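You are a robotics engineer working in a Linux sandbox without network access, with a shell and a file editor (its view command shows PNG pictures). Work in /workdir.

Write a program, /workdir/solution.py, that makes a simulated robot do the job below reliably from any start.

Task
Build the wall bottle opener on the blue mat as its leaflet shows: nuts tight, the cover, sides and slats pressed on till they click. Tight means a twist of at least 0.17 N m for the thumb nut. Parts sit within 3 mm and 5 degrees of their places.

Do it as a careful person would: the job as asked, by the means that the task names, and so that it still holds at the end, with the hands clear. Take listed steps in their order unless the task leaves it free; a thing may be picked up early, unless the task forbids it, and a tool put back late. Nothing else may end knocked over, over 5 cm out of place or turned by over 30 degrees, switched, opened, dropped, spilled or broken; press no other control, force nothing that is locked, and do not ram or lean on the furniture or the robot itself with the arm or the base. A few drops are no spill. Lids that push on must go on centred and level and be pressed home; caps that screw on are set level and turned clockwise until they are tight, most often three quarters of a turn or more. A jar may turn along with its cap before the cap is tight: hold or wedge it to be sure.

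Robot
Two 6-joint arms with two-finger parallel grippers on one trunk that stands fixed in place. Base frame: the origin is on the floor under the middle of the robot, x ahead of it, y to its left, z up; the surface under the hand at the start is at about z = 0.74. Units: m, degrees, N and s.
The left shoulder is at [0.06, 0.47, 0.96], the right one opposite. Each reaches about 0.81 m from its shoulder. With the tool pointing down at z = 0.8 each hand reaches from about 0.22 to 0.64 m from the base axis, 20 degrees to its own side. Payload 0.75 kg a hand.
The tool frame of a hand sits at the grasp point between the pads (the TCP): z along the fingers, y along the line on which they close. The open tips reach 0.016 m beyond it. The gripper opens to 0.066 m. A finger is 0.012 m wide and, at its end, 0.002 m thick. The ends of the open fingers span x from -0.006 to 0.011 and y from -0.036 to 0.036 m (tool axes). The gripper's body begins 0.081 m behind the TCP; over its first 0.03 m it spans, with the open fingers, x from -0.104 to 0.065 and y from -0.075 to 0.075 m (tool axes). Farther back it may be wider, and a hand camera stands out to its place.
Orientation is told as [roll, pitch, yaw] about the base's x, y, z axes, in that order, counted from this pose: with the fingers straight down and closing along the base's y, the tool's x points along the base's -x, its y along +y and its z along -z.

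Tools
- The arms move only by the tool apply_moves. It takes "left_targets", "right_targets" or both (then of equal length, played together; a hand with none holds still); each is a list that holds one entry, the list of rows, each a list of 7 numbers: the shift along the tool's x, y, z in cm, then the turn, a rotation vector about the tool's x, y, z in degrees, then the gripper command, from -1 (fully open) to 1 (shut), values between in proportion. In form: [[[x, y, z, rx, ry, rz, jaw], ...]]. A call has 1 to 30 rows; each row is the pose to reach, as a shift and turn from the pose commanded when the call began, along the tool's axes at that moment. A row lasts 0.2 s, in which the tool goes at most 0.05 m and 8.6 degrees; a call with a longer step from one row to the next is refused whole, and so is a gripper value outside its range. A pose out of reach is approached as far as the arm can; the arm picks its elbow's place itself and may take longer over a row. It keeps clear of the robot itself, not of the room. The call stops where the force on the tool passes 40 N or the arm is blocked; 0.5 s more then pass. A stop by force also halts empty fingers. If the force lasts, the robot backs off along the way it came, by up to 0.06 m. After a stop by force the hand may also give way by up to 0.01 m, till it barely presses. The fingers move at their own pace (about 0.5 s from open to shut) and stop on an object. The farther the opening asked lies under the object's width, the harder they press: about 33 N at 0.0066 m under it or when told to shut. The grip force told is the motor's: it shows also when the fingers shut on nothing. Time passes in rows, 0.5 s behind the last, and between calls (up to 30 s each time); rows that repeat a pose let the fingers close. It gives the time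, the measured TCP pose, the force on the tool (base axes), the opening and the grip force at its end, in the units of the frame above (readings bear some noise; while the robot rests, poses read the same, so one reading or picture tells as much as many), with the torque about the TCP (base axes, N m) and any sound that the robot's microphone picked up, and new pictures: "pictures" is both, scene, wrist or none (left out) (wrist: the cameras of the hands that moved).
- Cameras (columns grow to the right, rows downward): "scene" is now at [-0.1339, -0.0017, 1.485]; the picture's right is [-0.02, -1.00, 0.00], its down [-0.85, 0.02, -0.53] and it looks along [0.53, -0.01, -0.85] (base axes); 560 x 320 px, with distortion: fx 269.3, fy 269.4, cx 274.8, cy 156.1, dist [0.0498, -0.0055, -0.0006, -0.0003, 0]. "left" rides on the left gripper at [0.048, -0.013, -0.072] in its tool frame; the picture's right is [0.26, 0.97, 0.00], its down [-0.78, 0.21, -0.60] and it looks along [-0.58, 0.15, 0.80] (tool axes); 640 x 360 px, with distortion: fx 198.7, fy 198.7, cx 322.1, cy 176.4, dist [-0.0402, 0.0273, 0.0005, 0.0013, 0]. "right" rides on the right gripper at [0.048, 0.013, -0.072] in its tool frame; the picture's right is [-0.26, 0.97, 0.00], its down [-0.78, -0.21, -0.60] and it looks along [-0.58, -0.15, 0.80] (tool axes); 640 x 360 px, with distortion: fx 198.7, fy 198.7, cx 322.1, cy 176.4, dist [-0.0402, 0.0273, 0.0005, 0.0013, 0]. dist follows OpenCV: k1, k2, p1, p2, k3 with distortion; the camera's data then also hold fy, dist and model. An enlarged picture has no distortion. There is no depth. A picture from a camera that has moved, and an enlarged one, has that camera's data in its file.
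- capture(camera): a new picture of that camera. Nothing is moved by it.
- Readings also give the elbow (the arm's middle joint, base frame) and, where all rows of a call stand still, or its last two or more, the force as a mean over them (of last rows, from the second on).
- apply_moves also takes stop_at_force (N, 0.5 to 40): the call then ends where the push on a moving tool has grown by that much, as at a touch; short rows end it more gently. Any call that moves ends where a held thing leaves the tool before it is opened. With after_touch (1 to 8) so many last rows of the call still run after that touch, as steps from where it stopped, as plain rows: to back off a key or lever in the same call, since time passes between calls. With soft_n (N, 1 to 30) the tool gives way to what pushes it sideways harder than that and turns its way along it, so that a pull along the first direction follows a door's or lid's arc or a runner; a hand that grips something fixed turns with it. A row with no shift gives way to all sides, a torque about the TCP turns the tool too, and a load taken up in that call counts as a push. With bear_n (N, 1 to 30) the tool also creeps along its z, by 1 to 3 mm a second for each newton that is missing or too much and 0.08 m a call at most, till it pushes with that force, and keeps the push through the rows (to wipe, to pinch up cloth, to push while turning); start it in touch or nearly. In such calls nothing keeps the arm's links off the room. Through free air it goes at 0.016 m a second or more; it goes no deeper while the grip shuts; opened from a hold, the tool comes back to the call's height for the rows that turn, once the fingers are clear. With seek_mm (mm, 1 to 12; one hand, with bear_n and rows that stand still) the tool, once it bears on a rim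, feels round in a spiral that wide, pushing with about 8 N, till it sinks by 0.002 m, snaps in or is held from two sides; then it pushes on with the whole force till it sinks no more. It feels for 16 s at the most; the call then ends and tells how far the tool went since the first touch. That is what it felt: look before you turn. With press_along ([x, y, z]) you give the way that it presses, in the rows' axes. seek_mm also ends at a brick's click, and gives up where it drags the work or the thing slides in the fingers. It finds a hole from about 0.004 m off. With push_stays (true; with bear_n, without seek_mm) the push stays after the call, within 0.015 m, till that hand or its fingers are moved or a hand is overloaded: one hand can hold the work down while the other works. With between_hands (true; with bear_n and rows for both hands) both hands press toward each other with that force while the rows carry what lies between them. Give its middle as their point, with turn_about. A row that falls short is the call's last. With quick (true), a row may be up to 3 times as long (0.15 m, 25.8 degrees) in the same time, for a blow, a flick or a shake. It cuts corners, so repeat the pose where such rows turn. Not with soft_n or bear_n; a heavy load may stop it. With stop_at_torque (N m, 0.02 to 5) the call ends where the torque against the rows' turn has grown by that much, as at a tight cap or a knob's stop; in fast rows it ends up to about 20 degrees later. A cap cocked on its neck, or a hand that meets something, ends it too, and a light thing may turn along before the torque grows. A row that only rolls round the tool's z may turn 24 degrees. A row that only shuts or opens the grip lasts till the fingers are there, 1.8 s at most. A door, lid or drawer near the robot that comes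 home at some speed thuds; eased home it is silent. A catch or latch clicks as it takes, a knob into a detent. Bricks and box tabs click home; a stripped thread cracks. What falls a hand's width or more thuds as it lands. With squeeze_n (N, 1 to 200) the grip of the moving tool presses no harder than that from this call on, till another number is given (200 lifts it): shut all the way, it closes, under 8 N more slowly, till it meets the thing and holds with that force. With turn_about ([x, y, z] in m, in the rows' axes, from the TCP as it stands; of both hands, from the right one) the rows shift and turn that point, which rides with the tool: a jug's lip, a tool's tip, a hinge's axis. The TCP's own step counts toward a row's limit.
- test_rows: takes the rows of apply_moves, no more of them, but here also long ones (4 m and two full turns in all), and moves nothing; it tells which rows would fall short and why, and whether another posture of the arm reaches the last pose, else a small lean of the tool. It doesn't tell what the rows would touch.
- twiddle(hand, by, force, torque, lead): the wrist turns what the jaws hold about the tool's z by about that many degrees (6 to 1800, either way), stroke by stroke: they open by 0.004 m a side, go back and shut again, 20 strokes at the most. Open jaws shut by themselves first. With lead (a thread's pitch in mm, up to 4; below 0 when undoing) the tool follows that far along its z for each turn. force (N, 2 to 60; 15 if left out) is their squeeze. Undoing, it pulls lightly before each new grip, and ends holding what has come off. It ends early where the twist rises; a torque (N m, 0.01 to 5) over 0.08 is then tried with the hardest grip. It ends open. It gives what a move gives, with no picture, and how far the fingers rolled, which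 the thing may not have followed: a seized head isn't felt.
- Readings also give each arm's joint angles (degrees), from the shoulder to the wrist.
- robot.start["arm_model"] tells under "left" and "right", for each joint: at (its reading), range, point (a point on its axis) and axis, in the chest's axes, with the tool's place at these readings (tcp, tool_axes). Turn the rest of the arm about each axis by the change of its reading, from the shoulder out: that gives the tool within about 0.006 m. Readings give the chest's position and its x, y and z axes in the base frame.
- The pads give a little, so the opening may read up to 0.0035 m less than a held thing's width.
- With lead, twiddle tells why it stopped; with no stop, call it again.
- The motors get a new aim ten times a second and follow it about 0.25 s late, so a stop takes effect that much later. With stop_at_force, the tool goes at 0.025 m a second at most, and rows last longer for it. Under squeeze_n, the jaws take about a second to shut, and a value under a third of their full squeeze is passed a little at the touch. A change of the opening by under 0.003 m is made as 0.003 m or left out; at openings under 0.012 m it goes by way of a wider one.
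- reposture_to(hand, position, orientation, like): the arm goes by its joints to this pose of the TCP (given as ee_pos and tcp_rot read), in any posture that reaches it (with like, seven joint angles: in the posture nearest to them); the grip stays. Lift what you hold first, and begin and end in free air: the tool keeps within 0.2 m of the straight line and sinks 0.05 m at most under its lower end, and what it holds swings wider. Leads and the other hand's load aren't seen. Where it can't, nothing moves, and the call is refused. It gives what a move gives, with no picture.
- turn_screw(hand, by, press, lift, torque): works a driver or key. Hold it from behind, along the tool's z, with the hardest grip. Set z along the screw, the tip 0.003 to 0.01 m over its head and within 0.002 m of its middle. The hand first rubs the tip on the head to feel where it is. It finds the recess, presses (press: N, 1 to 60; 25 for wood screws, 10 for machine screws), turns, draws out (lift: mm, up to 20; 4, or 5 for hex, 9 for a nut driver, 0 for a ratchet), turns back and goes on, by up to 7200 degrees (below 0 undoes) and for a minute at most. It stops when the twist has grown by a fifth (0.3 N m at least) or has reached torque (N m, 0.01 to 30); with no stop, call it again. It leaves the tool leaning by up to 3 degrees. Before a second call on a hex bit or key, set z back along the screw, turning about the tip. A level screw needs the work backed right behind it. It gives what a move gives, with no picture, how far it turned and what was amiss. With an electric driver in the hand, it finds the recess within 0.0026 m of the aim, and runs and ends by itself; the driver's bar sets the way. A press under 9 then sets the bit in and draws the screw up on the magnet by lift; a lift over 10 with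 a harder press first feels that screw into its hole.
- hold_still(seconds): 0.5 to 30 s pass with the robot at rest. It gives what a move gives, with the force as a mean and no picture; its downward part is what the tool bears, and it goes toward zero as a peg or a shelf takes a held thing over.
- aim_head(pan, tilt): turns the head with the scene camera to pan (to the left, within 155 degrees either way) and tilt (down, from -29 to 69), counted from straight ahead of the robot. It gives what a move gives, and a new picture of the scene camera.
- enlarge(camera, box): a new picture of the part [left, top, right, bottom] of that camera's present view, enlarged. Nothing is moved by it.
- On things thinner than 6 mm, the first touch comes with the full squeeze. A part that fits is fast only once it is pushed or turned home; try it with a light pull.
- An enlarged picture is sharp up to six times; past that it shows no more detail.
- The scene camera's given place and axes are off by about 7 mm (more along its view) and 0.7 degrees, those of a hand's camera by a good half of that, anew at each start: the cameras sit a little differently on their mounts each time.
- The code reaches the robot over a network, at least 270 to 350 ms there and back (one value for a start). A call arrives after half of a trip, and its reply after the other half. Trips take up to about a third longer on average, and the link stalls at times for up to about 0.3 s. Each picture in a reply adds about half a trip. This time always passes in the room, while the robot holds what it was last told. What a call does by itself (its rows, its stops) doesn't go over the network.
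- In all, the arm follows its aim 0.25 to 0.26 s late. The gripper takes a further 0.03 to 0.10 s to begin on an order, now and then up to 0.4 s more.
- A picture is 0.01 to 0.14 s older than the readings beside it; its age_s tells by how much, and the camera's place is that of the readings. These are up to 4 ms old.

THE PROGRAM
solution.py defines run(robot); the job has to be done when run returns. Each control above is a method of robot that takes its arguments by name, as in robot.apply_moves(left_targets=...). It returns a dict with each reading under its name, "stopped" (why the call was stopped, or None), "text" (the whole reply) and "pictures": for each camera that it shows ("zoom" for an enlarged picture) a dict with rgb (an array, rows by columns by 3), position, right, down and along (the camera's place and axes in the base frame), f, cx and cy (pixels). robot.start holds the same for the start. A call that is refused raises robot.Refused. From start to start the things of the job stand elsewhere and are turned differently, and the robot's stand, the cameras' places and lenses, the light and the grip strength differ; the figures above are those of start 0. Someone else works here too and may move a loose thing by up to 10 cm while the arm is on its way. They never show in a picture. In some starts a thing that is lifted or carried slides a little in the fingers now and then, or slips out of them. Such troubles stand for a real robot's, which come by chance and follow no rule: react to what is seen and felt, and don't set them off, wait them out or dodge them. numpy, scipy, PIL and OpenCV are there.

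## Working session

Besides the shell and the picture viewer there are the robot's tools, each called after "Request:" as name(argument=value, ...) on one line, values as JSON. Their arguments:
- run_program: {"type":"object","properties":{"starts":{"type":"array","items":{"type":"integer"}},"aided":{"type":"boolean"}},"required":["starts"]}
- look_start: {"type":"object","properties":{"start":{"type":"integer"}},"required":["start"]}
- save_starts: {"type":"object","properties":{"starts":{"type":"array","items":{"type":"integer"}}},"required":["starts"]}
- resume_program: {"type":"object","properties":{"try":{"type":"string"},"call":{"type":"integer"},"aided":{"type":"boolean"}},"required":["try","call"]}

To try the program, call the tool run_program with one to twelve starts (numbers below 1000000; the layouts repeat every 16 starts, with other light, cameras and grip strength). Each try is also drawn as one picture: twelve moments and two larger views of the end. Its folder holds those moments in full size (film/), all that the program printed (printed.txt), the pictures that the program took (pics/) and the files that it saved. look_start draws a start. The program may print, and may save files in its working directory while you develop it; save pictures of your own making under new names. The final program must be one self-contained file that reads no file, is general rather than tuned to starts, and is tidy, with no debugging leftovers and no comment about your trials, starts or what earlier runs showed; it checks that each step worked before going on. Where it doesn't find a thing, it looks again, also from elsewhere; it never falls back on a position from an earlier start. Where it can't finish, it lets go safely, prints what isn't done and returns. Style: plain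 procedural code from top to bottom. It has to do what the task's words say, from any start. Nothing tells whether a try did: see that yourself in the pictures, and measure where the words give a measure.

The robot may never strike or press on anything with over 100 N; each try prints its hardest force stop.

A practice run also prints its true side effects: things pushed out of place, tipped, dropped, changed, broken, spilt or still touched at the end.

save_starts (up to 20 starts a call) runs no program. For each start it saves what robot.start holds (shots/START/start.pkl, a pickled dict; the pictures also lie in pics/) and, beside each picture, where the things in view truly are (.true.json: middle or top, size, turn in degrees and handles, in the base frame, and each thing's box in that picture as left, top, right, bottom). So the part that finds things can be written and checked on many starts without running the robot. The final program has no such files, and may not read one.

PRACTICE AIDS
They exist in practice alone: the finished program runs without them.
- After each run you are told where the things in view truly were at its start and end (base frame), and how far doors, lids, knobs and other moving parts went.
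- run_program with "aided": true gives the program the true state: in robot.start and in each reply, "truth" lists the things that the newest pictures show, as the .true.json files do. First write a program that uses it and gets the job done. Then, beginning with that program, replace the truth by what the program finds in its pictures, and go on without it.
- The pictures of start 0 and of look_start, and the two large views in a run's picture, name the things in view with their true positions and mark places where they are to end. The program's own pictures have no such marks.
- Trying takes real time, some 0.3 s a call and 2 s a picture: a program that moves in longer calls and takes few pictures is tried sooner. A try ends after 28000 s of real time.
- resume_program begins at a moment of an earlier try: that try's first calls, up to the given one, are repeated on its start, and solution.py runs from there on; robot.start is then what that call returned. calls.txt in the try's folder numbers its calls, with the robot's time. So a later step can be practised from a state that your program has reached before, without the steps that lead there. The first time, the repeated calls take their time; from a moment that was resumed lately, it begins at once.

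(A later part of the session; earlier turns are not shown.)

Request:
run_program(starts=[144,145,147,149,151,152,153,154,156,157,158,159])

```text
start 144: the program ran to its end; ended at 1255 s after 698 calls; force stops 0; side effects: none; picture: runs/046_start144/film.png
truly, at the start (base frame, m): back board middle [0.535, 0.04, 0.766], turned -90.0 degrees; pale plinth middle [0.32, 0.185, 0.757], turned -90.0 degrees; cast opener middle [0.394, 0.183, 0.762], turned -89.0 degrees; crate bottom middle [0.413, 0.04, 0.771], turned -90.0 degrees; magnet slug middle [0.259, 0.128, 0.75], turned -24.0 degrees; thumb nut middle [0.632, 0.212, 0.75], turned -102.0 degrees; crate side middle [0.313, 0.04, 0.777], turned -90.0 degrees; crate slat middle [0.358, -0.044, 0.757], turned -86.0 degrees; thumb nut middle [0.525, 0.255, 0.75], turned -102.0 degrees; crate side middle [0.363, 0.04, 0.777], turned -90.0 degrees; crate slat middle [0.36, -0.14, 0.757], turned -90.0 degrees; magnet cover middle [0.601, -0.193, 0.753], turned 38.0 degrees; end panel middle [0.505, 0.304, 0.874], turned 0.0 degrees; end panel middle [0.505, 0.368, 0.874], turned 0.0 degrees; long divider middle [0.335, 0.407, 0.786], turned -90.0 degrees; short divider middle [0.505, 0.433, 0.781], turned 0.0 degrees
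truly, at the end (base frame, m): back board middle [0.536, 0.039, 0.766], turned -90.0 degrees; pale plinth middle [0.536, 0.129, 0.767], turned 91.0 degrees; cast opener middle [0.536, 0.129, 0.782], turned -89.0 degrees; crate bottom middle [0.536, -0.108, 0.778], turned -180.0 degrees; thumb nut middle [0.535, 0.084, 0.787], turned 156.0 degrees; crate side middle [0.579, -0.069, 0.783], turned -90.0 degrees; crate slat middle [0.536, -0.098, 0.809], turned -90.0 degrees; thumb nut middle [0.535, 0.174, 0.787], turned -155.0 degrees; crate side middle [0.493, -0.069, 0.783], turned -90.0 degrees; crate slat middle [0.536, -0.04, 0.809], turned -90.0 degrees; magnet cover middle [0.536, 0.023, 0.775], turned 84.0 degrees; long divider middle [0.335, 0.407, 0.786], turned -90.0 degrees; end panel middle [0.505, 0.368, 0.874], turned 0.0 degrees; end panel middle [0.505, 0.304, 0.874], turned 0.0 degrees; short divider middle [0.505, 0.433, 0.781], turned 0.0 degrees; short divider middle [0.505, 0.493, 0.781], turned 0.0 degrees
The bottle opener is built.

start 145: the program ran to its end; ended at 1248 s after 725 calls; force stops 0; side effects: none; picture: runs/046_start145/film.png
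truly, at the start (base frame, m): back board middle [0.535, 0.14, 0.766], turned -90.0 degrees; pale plinth middle [0.32, 0.285, 0.757], turned -90.0 degrees; cast opener middle [0.391, 0.263, 0.762], turned -87.0 degrees; crate bottom middle [0.413, 0.14, 0.771], turned -90.0 degrees; magnet slug middle [0.406, -0.085, 0.75], turned -113.0 degrees; thumb nut middle [0.49, 0.344, 0.75], turned 98.0 degrees; crate side middle [0.313, 0.14, 0.777], turned -90.0 degrees; crate slat middle [0.358, 0.019, 0.757], turned -90.0 degrees; thumb nut middle [0.56, 0.352, 0.75], turned 90.0 degrees; crate side middle [0.363, 0.14, 0.777], turned -90.0 degrees; crate slat middle [0.363, -0.035, 0.757], turned -90.0 degrees; magnet cover middle [0.538, -0.087, 0.753], turned -105.0 degrees; end panel middle [0.505, 0.405, 0.874], turned 0.0 degrees; end panel middle [0.505, 0.468, 0.874], turned 0.0 degrees; long divider middle [0.335, 0.508, 0.786], turned -90.0 degrees; short divider middle [0.505, 0.533, 0.781], turned 0.0 degrees
truly, at the end (base frame, m): back board middle [0.533, 0.14, 0.766], turned -91.0 degrees; pale plinth middle [0.535, 0.23, 0.767], turned 89.0 degrees; cast opener middle [0.535, 0.23, 0.782], turned -91.0 degrees; thumb nut middle [0.534, 0.185, 0.787], turned -50.0 degrees; crate side middle [0.488, 0.033, 0.783], turned -91.0 degrees; crate slat middle [0.531, 0.003, 0.809], turned -91.0 degrees; thumb nut middle [0.535, 0.275, 0.787], turned 4.0 degrees; crate side middle [0.574, 0.032, 0.783], turned -91.0 degrees; crate slat middle [0.532, 0.061, 0.809], turned -91.0 degrees; magnet cover middle [0.533, 0.124, 0.775], turned -11.0 degrees; long divider middle [0.335, 0.508, 0.786], turned -90.0 degrees; end panel middle [0.505, 0.405, 0.874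], turned 0.0 degrees; end panel middle [0.505, 0.468, 0.874], turned 0.0 degrees; short divider middle [0.505, 0.533, 0.781], turned 0.0 degrees; short divider middle [0.505, 0.593, 0.781], turned 0.0 degrees
The bottle opener is built.

start 147: the program ran to its end; ended at 1163 s after 640 calls; force stops 0; side effects: none; picture: runs/046_start147/film.png
truly, at the start (base frame, m): back board middle [0.535, 0.04, 0.766], turned -90.0 degrees; pale plinth middle [0.32, 0.185, 0.757], turned -90.0 degrees; cast opener middle [0.394, 0.166, 0.762], turned -85.0 degrees; crate bottom middle [0.413, 0.04, 0.771], turned -90.0 degrees; magnet slug middle [0.34, -0.203, 0.75], turned -97.0 degrees; thumb nut middle [0.479, 0.262, 0.75], turned -179.0 degrees; crate side middle [0.313, 0.04, 0.777], turned -90.0 degrees; crate slat middle [0.363, -0.057, 0.757], turned -93.0 degrees; thumb nut middle [0.59, 0.262, 0.75], turned -146.0 degrees; crate side middle [0.363, 0.04, 0.777], turned -90.0 degrees; crate slat middle [0.362, -0.138, 0.757], turned -90.0 degrees; magnet cover middle [0.482, -0.2, 0.753], turned 166.0 degrees; end panel middle [0.505, 0.304, 0.874], turned 0.0 degrees; end panel middle [0.505, 0.368, 0.874], turned 0.0 degrees; long divider middle [0.335, 0.407, 0.786], turned -90.0 degrees; short divider middle [0.505, 0.433, 0.781], turned 0.0 degrees
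truly, at the end (base frame, m): back board middle [0.533, 0.042, 0.766], turned -92.0 degrees; pale plinth middle [0.536, 0.131, 0.767], turned 88.0 degrees; cast opener middle [0.536, 0.132, 0.782], turned -92.0 degrees; crate bottom middle [0.528, -0.105, 0.778], turned 178.0 degrees; thumb nut middle [0.534, 0.087, 0.787], turned 22.0 degrees; crate side middle [0.487, -0.065, 0.783], turned -92.0 degrees; crate slat middle [0.53, -0.037, 0.809], turned -92.0 degrees; thumb nut middle [0.537, 0.177, 0.787], turned 139.0 degrees; crate side middle [0.573, -0.067, 0.783], turned -92.0 degrees; crate slat middle [0.529, -0.095, 0.809], turned -92.0 degrees; magnet cover middle [0.532, 0.026, 0.775], turned 124.0 degrees; long divider middle [0.335, 0.407, 0.786], turned -90.0 degrees; end panel middle [0.505, 0.368, 0.874], turned 0.0 degrees; end panel middle [0.505, 0.304, 0.874], turned 0.0 degrees; short divider middle [0.505, 0.433, 0.781], turned 0.0 degrees; short divider middle [0.505, 0.493, 0.781], turned 0.0 degrees
The bottle opener is built.

start 149: the program ran to its end; ended at 1369 s after 736 calls; force stops 0; side effects: none; picture: runs/046_start149/film.png
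truly, at the start (base frame, m): back board middle [0.585, 0.14, 0.766], turned -90.0 degrees; pale plinth middle [0.37, 0.285, 0.757], turned -90.0 degrees; cast opener middle [0.44, 0.283, 0.762], turned -92.0 degrees; crate bottom middle [0.463, 0.14, 0.771], turned -90.0 degrees; magnet slug middle [0.324, 0.1, 0.75], turned 155.0 degrees; thumb nut middle [0.54, 0.353, 0.75], turned 86.0 degrees; crate side middle [0.363, 0.14, 0.777], turned -90.0 degrees; crate slat middle [0.413, 0.029, 0.757], turned -86.0 degrees; thumb nut middle [0.656, 0.35, 0.75], turned 89.0 degrees; crate side middle [0.413, 0.14, 0.777], turned -90.0 degrees; crate slat middle [0.412, -0.035, 0.757], turned -90.0 degrees; magnet cover middle [0.516, -0.097, 0.753], turned -53.0 degrees; end panel middle [0.555, 0.404, 0.874], turned 0.0 degrees; end panel middle [0.555, 0.468, 0.874], turned 0.0 degrees; long divider middle [0.385, 0.507, 0.786], turned -90.0 degrees; short divider middle [0.555, 0.533, 0.781], turned 0.0 degrees
truly, at the end (base frame, m): back board middle [0.586, 0.143, 0.766], turned -89.0 degrees; pale plinth middle [0.585, 0.233, 0.767], turned 90.0 degrees; cast opener middle [0.585, 0.233, 0.782], turned -89.0 degrees; thumb nut middle [0.585, 0.188, 0.787], turned -53.0 degrees; crate side middle [0.544, 0.034, 0.783], turned -89.0 degrees; crate slat middle [0.587, 0.006, 0.809], turned -89.0 degrees; thumb nut middle [0.584, 0.278, 0.787], turned 32.0 degrees; crate side middle [0.63, 0.035, 0.783], turned -89.0 degrees; crate slat middle [0.587, 0.064, 0.809], turned -90.0 degrees; magnet cover middle [0.586, 0.127, 0.775], turned 26.0 degrees; long divider middle [0.385, 0.507, 0.786], turned -90.0 degrees; end panel middle [0.555, 0.404, 0.874],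 turned 0.0 degrees; end panel middle [0.555, 0.468, 0.874], turned 0.0 degrees; short divider middle [0.555, 0.533, 0.781], turned 0.0 degrees; short divider middle [0.555, 0.593, 0.781], turned 0.0 degrees
The bottle opener is built.

start 151: the program ran to its end; ended at 1368 s after 772 calls; force stops 1, the hardest at 40 N; side effects: none; picture: runs/046_start151/film.png
truly, at the start (base frame, m): back board middle [0.585, 0.09, 0.766], turned -90.0 degrees; pale plinth middle [0.37, 0.235, 0.757], turned -90.0 degrees; cast opener middle [0.453, 0.235, 0.762], turned -90.0 degrees; crate bottom middle [0.463, 0.09, 0.771], turned -90.0 degrees; magnet slug middle [0.544, -0.113, 0.75], turned -148.0 degrees; thumb nut middle [0.423, 0.324, 0.75], turned 100.0 degrees; crate side middle [0.363, 0.09, 0.777], turned -90.0 degrees; crate slat middle [0.412, -0.003, 0.757], turned -89.0 degrees; thumb nut middle [0.514, 0.292, 0.75], turned 165.0 degrees; crate side middle [0.413, 0.09, 0.777], turned -90.0 degrees; crate slat middle [0.411, -0.09, 0.757], turned -91.0 degrees; magnet cover middle [0.617, -0.149, 0.753], turned -79.0 degrees; end panel middle [0.555, 0.354, 0.874], turned 0.0 degrees; end panel middle [0.555, 0.418, 0.874], turned 0.0 degrees; long divider middle [0.385, 0.457, 0.786], turned -90.0 degrees; short divider middle [0.555, 0.483, 0.781], turned 0.0 degrees
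truly, at the end (base frame, m): back board middle [0.586, 0.089, 0.766], turned -91.0 degrees; pale plinth middle [0.587, 0.179, 0.767], turned 90.0 degrees; cast opener middle [0.587, 0.179, 0.782], turned -90.0 degrees; thumb nut middle [0.586, 0.134, 0.787], turned -89.0 degrees; crate side middle [0.627, -0.02, 0.783], turned -91.0 degrees; crate slat middle [0.584, 0.01, 0.809], turned -91.0 degrees; thumb nut middle [0.588, 0.224, 0.787], turned 128.0 degrees; crate side middle [0.541, -0.019, 0.783], turned -91.0 degrees; crate slat middle [0.583, -0.048, 0.809], turned -91.0 degrees; magnet cover middle [0.585, 0.073, 0.775], turned 72.0 degrees; long divider middle [0.385, 0.457, 0.786], turned -90.0 degrees; end panel middle [0.555, 0.418, 0.874], turned 0.0 degrees; end panel middle [0.555, 0.354, 0.874], turned 0.0 degrees; short divider middle [0.555, 0.483, 0.781], turned 0.0 degrees; short divider middle [0.555, 0.543, 0.781], turned 0.0 degrees
The bottle opener is built.

start 152: the program ran to its end; ended at 1211 s after 703 calls; force stops 0; side effects: none; picture: runs/046_start152/film.png
truly, at the start (base frame, m): back board middle [0.535, 0.14, 0.766], turned -90.0 degrees; pale plinth middle [0.32, 0.285, 0.757], turned -90.0 degrees; cast opener middle [0.388, 0.266, 0.762], turned -85.0 degrees; crate bottom middle [0.413, 0.14, 0.771], turned -90.0 degrees; magnet slug middle [0.51, -0.077, 0.75], turned -80.0 degrees; thumb nut middle [0.265, 0.128, 0.75], turned -154.0 degrees; crate side middle [0.313, 0.14, 0.777], turned -90.0 degrees; crate slat middle [0.363, 0.023, 0.757], turned -85.0 degrees; thumb nut middle [0.575, 0.356, 0.75], turned 55.0 degrees; crate side middle [0.363, 0.14, 0.777], turned -90.0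 degrees; crate slat middle [0.359, -0.044, 0.757], turned -88.0 degrees; magnet cover middle [0.574, -0.09, 0.753], turned 66.0 degrees; end panel middle [0.505, 0.405, 0.874], turned 0.0 degrees; end panel middle [0.505, 0.468, 0.874], turned 0.0 degrees; long divider middle [0.335, 0.508, 0.786], turned -90.0 degrees; short divider middle [0.505, 0.533, 0.781], turned 0.0 degrees
truly, at the end (base frame, m): back board middle [0.533, 0.141, 0.766], turned -90.0 degrees; pale plinth middle [0.534, 0.232, 0.767], turned 90.0 degrees; cast opener middle [0.534, 0.232, 0.782], turned -90.0 degrees; thumb nut middle [0.533, 0.186, 0.787], turned -69.0 degrees; crate side middle [0.49, 0.033, 0.783], turned 90.0 degrees; crate slat middle [0.533, 0.004, 0.809], turned -90.0 degrees; thumb nut middle [0.533, 0.276, 0.787], turned -24.0 degrees; crate side middle [0.576, 0.033, 0.783], turned -90.0 degrees; crate slat middle [0.533, 0.062, 0.809], turned -90.0 degrees; magnet cover middle [0.533, 0.125, 0.775], turned 152.0 degrees; long divider middle [0.335, 0.508, 0.786], turned -90.0 degrees; end panel middle [0.505, 0.405, 0.874], turned 0.0 degrees; end panel middle [0.505, 0.468, 0.874], turned 0.0 degrees; short divider middle [0.505, 0.533, 0.781], turned 0.0 degrees; short divider middle [0.505, 0.593, 0.781], turned 0.0 degrees
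The bottle opener is built.

start 153: the program ran to its end; ended at 2966 s after 774 calls; force stops 2, the hardest at 40 N; side effects: none; picture: runs/046_start153/film.png
truly, at the start (base frame, m): back board middle [0.585, 0.09, 0.766], turned -90.0 degrees; pale plinth middle [0.37, 0.235, 0.757], turned -90.0 degrees; cast opener middle [0.446, 0.218, 0.762], turned -87.0 degrees; crate bottom middle [0.463, 0.09, 0.771], turned -90.0 degrees; magnet slug middle [0.497, -0.157, 0.75], turned 18.0 degrees; thumb nut middle [0.544, 0.294, 0.75], turned -139.0 degrees; crate side middle [0.363, 0.09, 0.777], turned -90.0 degrees; crate slat middle [0.41, 0.001, 0.757], turned -81.0 degrees; thumb nut middle [0.69, 0.277, 0.75], turned -130.0 degrees; crate side middle [0.413, 0.09, 0.777], turned -90.0 degrees; crate slat middle [0.411, -0.08, 0.757], turned -85.0 degrees; magnet cover middle [0.681, -0.135, 0.753], turned -115.0 degrees; end panel middle [0.555, 0.354, 0.874], turned 0.0 degrees; end panel middle [0.555, 0.418, 0.874], turned 0.0 degrees; long divider middle [0.385, 0.457, 0.786], turned -90.0 degrees; short divider middle [0.555, 0.483, 0.781], turned 0.0 degrees
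truly, at the end (base frame, m): back board middle [0.586, 0.092, 0.766], turned -91.0 degrees; pale plinth middle [0.587, 0.182, 0.767], turned 89.0 degrees; cast opener middle [0.587, 0.182, 0.782], turned -91.0 degrees; crate bottom middle [0.463, 0.09, 0.771], turned -90.0 degrees; magnet slug middle [0.497, -0.157, 0.75], turned 18.0 degrees; thumb nut middle [0.588, 0.227, 0.787], turned 115.0 degrees; crate side middle [0.363, 0.09, 0.777], turned -90.0 degrees; crate slat middle [0.41, 0.001, 0.757], turned -81.0 degrees; thumb nut middle [0.782, 0.296, 0.75], turned -136.0 degrees; crate side middle [0.413, 0.09, 0.777], turned -91.0 degrees; crate slat middle [0.411, -0.08, 0.757], turned -85.0 degrees; magnet cover middle [0.681, -0.135, 0.753], turned -115.0 degrees; long divider middle [0.385, 0.457, 0.786], turned -90.0 degrees; end panel middle [0.555, 0.418, 0.874], turned 0.0 degrees; end panel middle [0.555, 0.354, 0.874], turned 0.0 degrees; short divider middle [0.555, 0.483, 0.781], turned 0.0 degrees
Not done: nut, slug, cover, bottom, side, side, slat, slat

start 154: the program ran to its end; ended at 421 s after 227 calls; force stops 0; side effects: none; picture: runs/046_start154/film.png
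truly, at the start (base frame, m): back board middle [0.542, 0.032, 0.766], turned 96.0 degrees; pale plinth middle [0.32, 0.185, 0.757], turned -90.0 degrees; cast opener middle [0.403, 0.185, 0.762], turned -90.0 degrees; crate bottom middle [0.413, 0.04, 0.771], turned -90.0 degrees; magnet slug middle [0.362, -0.198, 0.75], turned -90.0 degrees; thumb nut middle [0.533, 0.255, 0.75], turned 90.0 degrees; crate side middle [0.313, 0.04, 0.777], turned -90.0 degrees; crate slat middle [0.362, -0.06, 0.757], turned -92.0 degrees; thumb nut middle [0.584, 0.249, 0.75], turned -9.0 degrees; crate side middle [0.363, 0.04, 0.777], turned -90.0 degrees; crate slat middle [0.359, -0.137, 0.757], turned -94.0 degrees; magnet cover middle [0.592, -0.193, 0.753], turned 177.0 degrees; end panel middle [0.505, 0.304, 0.874], turned 0.0 degrees; end panel middle [0.505, 0.368, 0.874], turned 0.0 degrees; long divider middle [0.335, 0.407, 0.786], turned -90.0 degrees; short divider middle [0.505, 0.433, 0.781], turned 0.0 degrees
truly, at the end (base frame, m): back board middle [0.59, 0.027, 0.766], turned 107.0 degrees; pale plinth middle [0.617, -0.059, 0.767], turned -72.0 degrees; cast opener middle [0.553, -0.113, 0.752], turned 107.0 degrees; crate bottom middle [0.413, 0.04, 0.771], turned -90.0 degrees; magnet slug middle [0.362, -0.198, 0.75], turned -90.0 degrees; thumb nut middle [0.533, 0.255, 0.75], turned 90.0 degrees; crate side middle [0.313, 0.04, 0.777], turned -90.0 degrees; crate slat middle [0.362, -0.06, 0.757], turned -92.0 degrees; thumb nut middle [0.584, 0.249, 0.75], turned -9.0 degrees; crate side middle [0.363, 0.04, 0.777], turned -90.0 degrees; crate slat middle [0.359, -0.137, 0.757], turned -94.0 degrees; magnet cover middle [0.592, -0.193,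 0.753], turned 177.0 degrees; long divider middle [0.335, 0.407, 0.786], turned -90.0 degrees; end panel middle [0.505, 0.368, 0.874], turned 0.0 degrees; end panel middle [0.505, 0.304, 0.874], turned 0.0 degrees; short divider middle [0.505, 0.433, 0.781], turned 0.0 degrees
Not done: opener, nut, nut, slug, cover, bottom, side, side, slat, slat

start 156: the program ran to its end; ended at 1529 s after 884 calls; force stops 0; side effects: none; picture: runs/046_start156/film.png
truly, at the start (base frame, m): back board middle [0.561, -0.073, 0.766], turned -91.0 degrees; pale plinth middle [0.32, 0.085, 0.757], turned -90.0 degrees; cast opener middle [0.426, 0.084, 0.762], turned -19.0 degrees; crate bottom middle [0.413, -0.06, 0.771], turned -90.0 degrees; magnet slug middle [0.463, -0.114, 0.752], turned 91.0 degrees; thumb nut middle [0.656, 0.174, 0.75], turned 96.0 degrees; crate side middle [0.313, -0.06, 0.777], turned -90.0 degrees; crate slat middle [0.363, -0.165, 0.757], turned -90.0 degrees; thumb nut middle [0.56, 0.142, 0.75], turned 36.0 degrees; crate side middle [0.363, -0.06, 0.777], turned -90.0 degrees; crate slat middle [0.363, -0.235, 0.757], turned -90.0 degrees; magnet cover middle [0.493, -0.304, 0.753], turned -120.0 degrees; end panel middle [0.505, 0.205, 0.874], turned 0.0 degrees; end panel middle [0.505, 0.268, 0.874], turned 0.0 degrees; long divider middle [0.335, 0.308, 0.786], turned -90.0 degrees; short divider middle [0.505, 0.333, 0.781], turned 0.0 degrees
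truly, at the end (base frame, m): back board middle [0.519, -0.106, 0.766], turned -82.0 degrees; pale plinth middle [0.507, -0.016, 0.767], turned -83.0 degrees; cast opener middle [0.507, -0.017, 0.782], turned -82.0 degrees; crate bottom middle [0.539, -0.252, 0.778], turned -172.0 degrees; magnet slug middle [0.521, -0.122, 0.772], turned 114.0 degrees; thumb nut middle [0.501, 0.028, 0.787], turned 84.0 degrees; crate side middle [0.491, -0.219, 0.783], turned -82.0 degrees; crate slat middle [0.537, -0.242, 0.809], turned 98.0 degrees; thumb nut middle [0.513, -0.061, 0.787], turned -68.0 degrees; crate side middle [0.576, -0.207, 0.783], turned -82.0 degrees; crate slat middle [0.529, -0.184, 0.809], turned 97.0 degrees; magnet cover middle [0.521, -0.122, 0.775], turned -173.0 degrees; long divider middle [0.335, 0.308, 0.786], turned -90.0 degrees; handle bar middle [0.295, 0.598, 0.761], turned -90.0 degrees; top rail middle [0.35, 0.598, 0.757], turned -90.0 degrees; end panel middle [0.505, 0.268, 0.874], turned 0.0 degrees
The bottle opener is built.

start 157: the program ran to its end; ended at 1455 s after 783 calls; force stops 0; side effects: none; picture: runs/046_start157/film.png
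truly, at the start (base frame, m): back board middle [0.535, 0.04, 0.766], turned -90.0 degrees; pale plinth middle [0.32, 0.185, 0.757], turned -90.0 degrees; cast opener middle [0.399, 0.166, 0.762], turned -89.0 degrees; crate bottom middle [0.413, 0.04, 0.771], turned -90.0 degrees; magnet slug middle [0.363, -0.197, 0.75], turned 6.0 degrees; thumb nut middle [0.513, 0.255, 0.75], turned 122.0 degrees; crate side middle [0.313, 0.04, 0.777], turned -90.0 degrees; crate slat middle [0.361, -0.074, 0.757], turned -91.0 degrees; thumb nut middle [0.621, 0.256, 0.75], turned 96.0 degrees; crate side middle [0.363, 0.04, 0.777], turned -90.0 degrees; crate slat middle [0.363, -0.135, 0.757], turned -90.0 degrees; magnet cover middle [0.522, -0.182, 0.753], turned 179.0 degrees; end panel middle [0.505, 0.304, 0.874], turned 0.0 degrees; long divider middle [0.335, 0.407, 0.786], turned -90.0 degrees; end panel middle [0.505, 0.368, 0.874], turned 0.0 degrees
truly, at the end (base frame, m): back board middle [0.536, 0.04, 0.766], turned -91.0 degrees; pale plinth middle [0.537, 0.131, 0.767], turned 89.0 degrees; cast opener middle [0.537, 0.13, 0.782], turned -90.0 degrees; crate bottom middle [0.535, -0.107, 0.778], turned 179.0 degrees; thumb nut middle [0.536, 0.085, 0.787], turned -66.0 degrees; crate side middle [0.492, -0.067, 0.783], turned -91.0 degrees; crate slat middle [0.534, -0.097, 0.809], turned -91.0 degrees; thumb nut middle [0.537, 0.175, 0.787], turned 30.0 degrees; crate side middle [0.578, -0.068, 0.783], turned -91.0 degrees; crate slat middle [0.535, -0.039, 0.809], turned -90.0 degrees; magnet cover middle [0.536, 0.024, 0.775], turned -128.0 degrees; long divider middle [0.335, 0.407, 0.786], turned -90.0 degrees; end panel middle [0.505, 0.368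, 0.874], turned 0.0 degrees; end panel middle [0.505, 0.304, 0.874], turned 0.0 degrees; short divider middle [0.505, 0.433, 0.781], turned 0.0 degrees; short divider middle [0.505, 0.493, 0.781], turned 0.0 degrees
The bottle opener is built.

start 158: the program ran to its end; ended at 1317 s after 700 calls; force stops 0; side effects: none; picture: runs/046_start158/film.png
truly, at the start (base frame, m): back board middle [0.535, 0.04, 0.766], turned -90.0 degrees; pale plinth middle [0.32, 0.185, 0.757], turned -90.0 degrees; cast opener middle [0.395, 0.173, 0.762], turned -103.0 degrees; crate bottom middle [0.413, 0.04, 0.771], turned -90.0 degrees; magnet slug middle [0.355, -0.197, 0.75], turned -122.0 degrees; thumb nut middle [0.503, 0.261, 0.75], turned 108.0 degrees; crate side middle [0.313, 0.04, 0.777], turned -90.0 degrees; crate slat middle [0.363, -0.052, 0.757], turned -86.0 degrees; thumb nut middle [0.68, 0.319, 0.75], turned -52.0 degrees; crate side middle [0.363, 0.04, 0.777], turned -90.0 degrees; crate slat middle [0.359, -0.105, 0.757], turned -90.0 degrees; magnet cover middle [0.599, -0.174, 0.753], turned -32.0 degrees; end panel middle [0.505, 0.304, 0.874], turned 0.0 degrees; end panel middle [0.505, 0.368, 0.874], turned 0.0 degrees; short divider middle [0.505, 0.433, 0.781], turned 0.0 degrees; long divider middle [0.335, 0.407, 0.786], turned -90.0 degrees
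truly, at the end (base frame, m): back board middle [0.532, 0.038, 0.766], turned -91.0 degrees; pale plinth middle [0.534, 0.128, 0.767], turned 89.0 degrees; cast opener middle [0.534, 0.128, 0.782], turned -91.0 degrees; crate bottom middle [0.53, -0.109, 0.778], turned 179.0 degrees; thumb nut middle [0.533, 0.083, 0.787], turned -31.0 degrees; crate side middle [0.487, -0.069, 0.783], turned -92.0 degrees; crate slat middle [0.531, -0.041, 0.809], turned -91.0 degrees; thumb nut middle [0.534, 0.173, 0.787], turned -127.0 degrees; crate side middle [0.573, -0.071, 0.783], turned -91.0 degrees; crate slat middle [0.53, -0.099, 0.809], turned 89.0 degrees; magnet cover middle [0.532, 0.022, 0.775], turned 7.0 degrees; long divider middle [0.335, 0.407, 0.786], turned -90.0 degrees; end panel middle [0.505, 0.368, 0.874], turned 0.0 degrees; end panel middle [0.505, 0.304, 0.874], turned 0.0 degrees; short divider middle [0.505, 0.433, 0.781], turned 0.0 degrees; short divider middle [0.505, 0.493, 0.781], turned 0.0 degrees
The bottle opener is built.

start 159: the program ran to its end; ended at 1128 s after 577 calls; force stops 0; side effects: none; picture: runs/046_start159/film.png
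truly, at the start (base frame, m): back board middle [0.535, -0.01, 0.766], turned -90.0 degrees; pale plinth middle [0.314, 0.136, 0.757], turned -90.0 degrees; cast opener middle [0.393, 0.135, 0.762], turned -91.0 degrees; crate bottom middle [0.413, -0.01, 0.771], turned -90.0 degrees; magnet slug middle [0.45, -0.063, 0.751], turned 165.0 degrees; thumb nut middle [0.514, 0.201, 0.75], turned 90.0 degrees; crate side middle [0.313, -0.01, 0.777], turned -90.0 degrees; crate slat middle [0.36, -0.104, 0.757], turned -80.0 degrees; thumb nut middle [0.573, 0.201, 0.75], turned 88.0 degrees; crate side middle [0.363, -0.01, 0.777], turned -90.0 degrees; crate slat middle [0.363, -0.185, 0.757], turned -90.0 degrees; magnet cover middle [0.484, -0.228, 0.753], turned 35.0 degrees; end panel middle [0.505, 0.255, 0.874], turned 0.0 degrees; end panel middle [0.505, 0.318, 0.874], turned 0.0 degrees; long divider middle [0.335, 0.358, 0.786], turned -90.0 degrees; short divider middle [0.505, 0.383, 0.781], turned 0.0 degrees
truly, at the end (base frame, m): back board middle [0.534, -0.008, 0.766], turned -90.0 degrees; pale plinth middle [0.534, 0.082, 0.767], turned -90.0 degrees; cast opener middle [0.534, 0.082, 0.782], turned -90.0 degrees; crate bottom middle [0.409, -0.01, 0.771], turned -90.0 degrees; thumb nut middle [0.534, 0.037, 0.787], turned -91.0 degrees; crate side middle [0.313, -0.01, 0.777], turned -90.0 degrees; crate slat middle [0.36, -0.104, 0.757], turned -80.0 degrees; thumb nut middle [0.533, 0.127, 0.787], turned 13.0 degrees; crate side middle [0.363, -0.01, 0.777], turned -90.0 degrees; crate slat middle [0.363, -0.185, 0.757], turned -90.0 degrees; magnet cover middle [0.534, -0.024, 0.775], turned -6.0 degrees; long divider middle [0.335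, 0.358, 0.786], turned -90.0 degrees; end panel middle [0.505, 0.318, 0.874], turned 0.0 degrees; end panel middle [0.505, 0.255, 0.874], turned 0.0 degrees; short divider middle [0.505, 0.443, 0.781], turned 0.0 degrees; short divider middle [0.505, 0.383, 0.781], turned 0.0 degrees
Not done: bottom, side, side, slat, slat
```

```bash
cd /workdir; ls runs | tail -20; wc -l src/*.py; ls runs/046_start159; cat runs/046_start159/printed.txt | tail -20
```

```text
043_start138
043_start139
043_start140
043_start141
043_start142
043_start143
044_start128
045_start136
046_start144
046_start145
046_start147
046_start149
046_start151
046_start152
046_start153
046_start154
046_start156
046_start157
046_start158
046_start159
   283 src/a_geometry.py
   182 src/b_vision.py
   279 src/c_find.py
   198 src/d_arms.py
   459 src/e_plan.py
   219 src/f_look.py
   544 src/g_skills.py
    84 src/h_run.py
  2248 total
calls.txt
film
film.png
pics
printed.txt
solution.py
Not done: bottom, side, side, slat, slat
```

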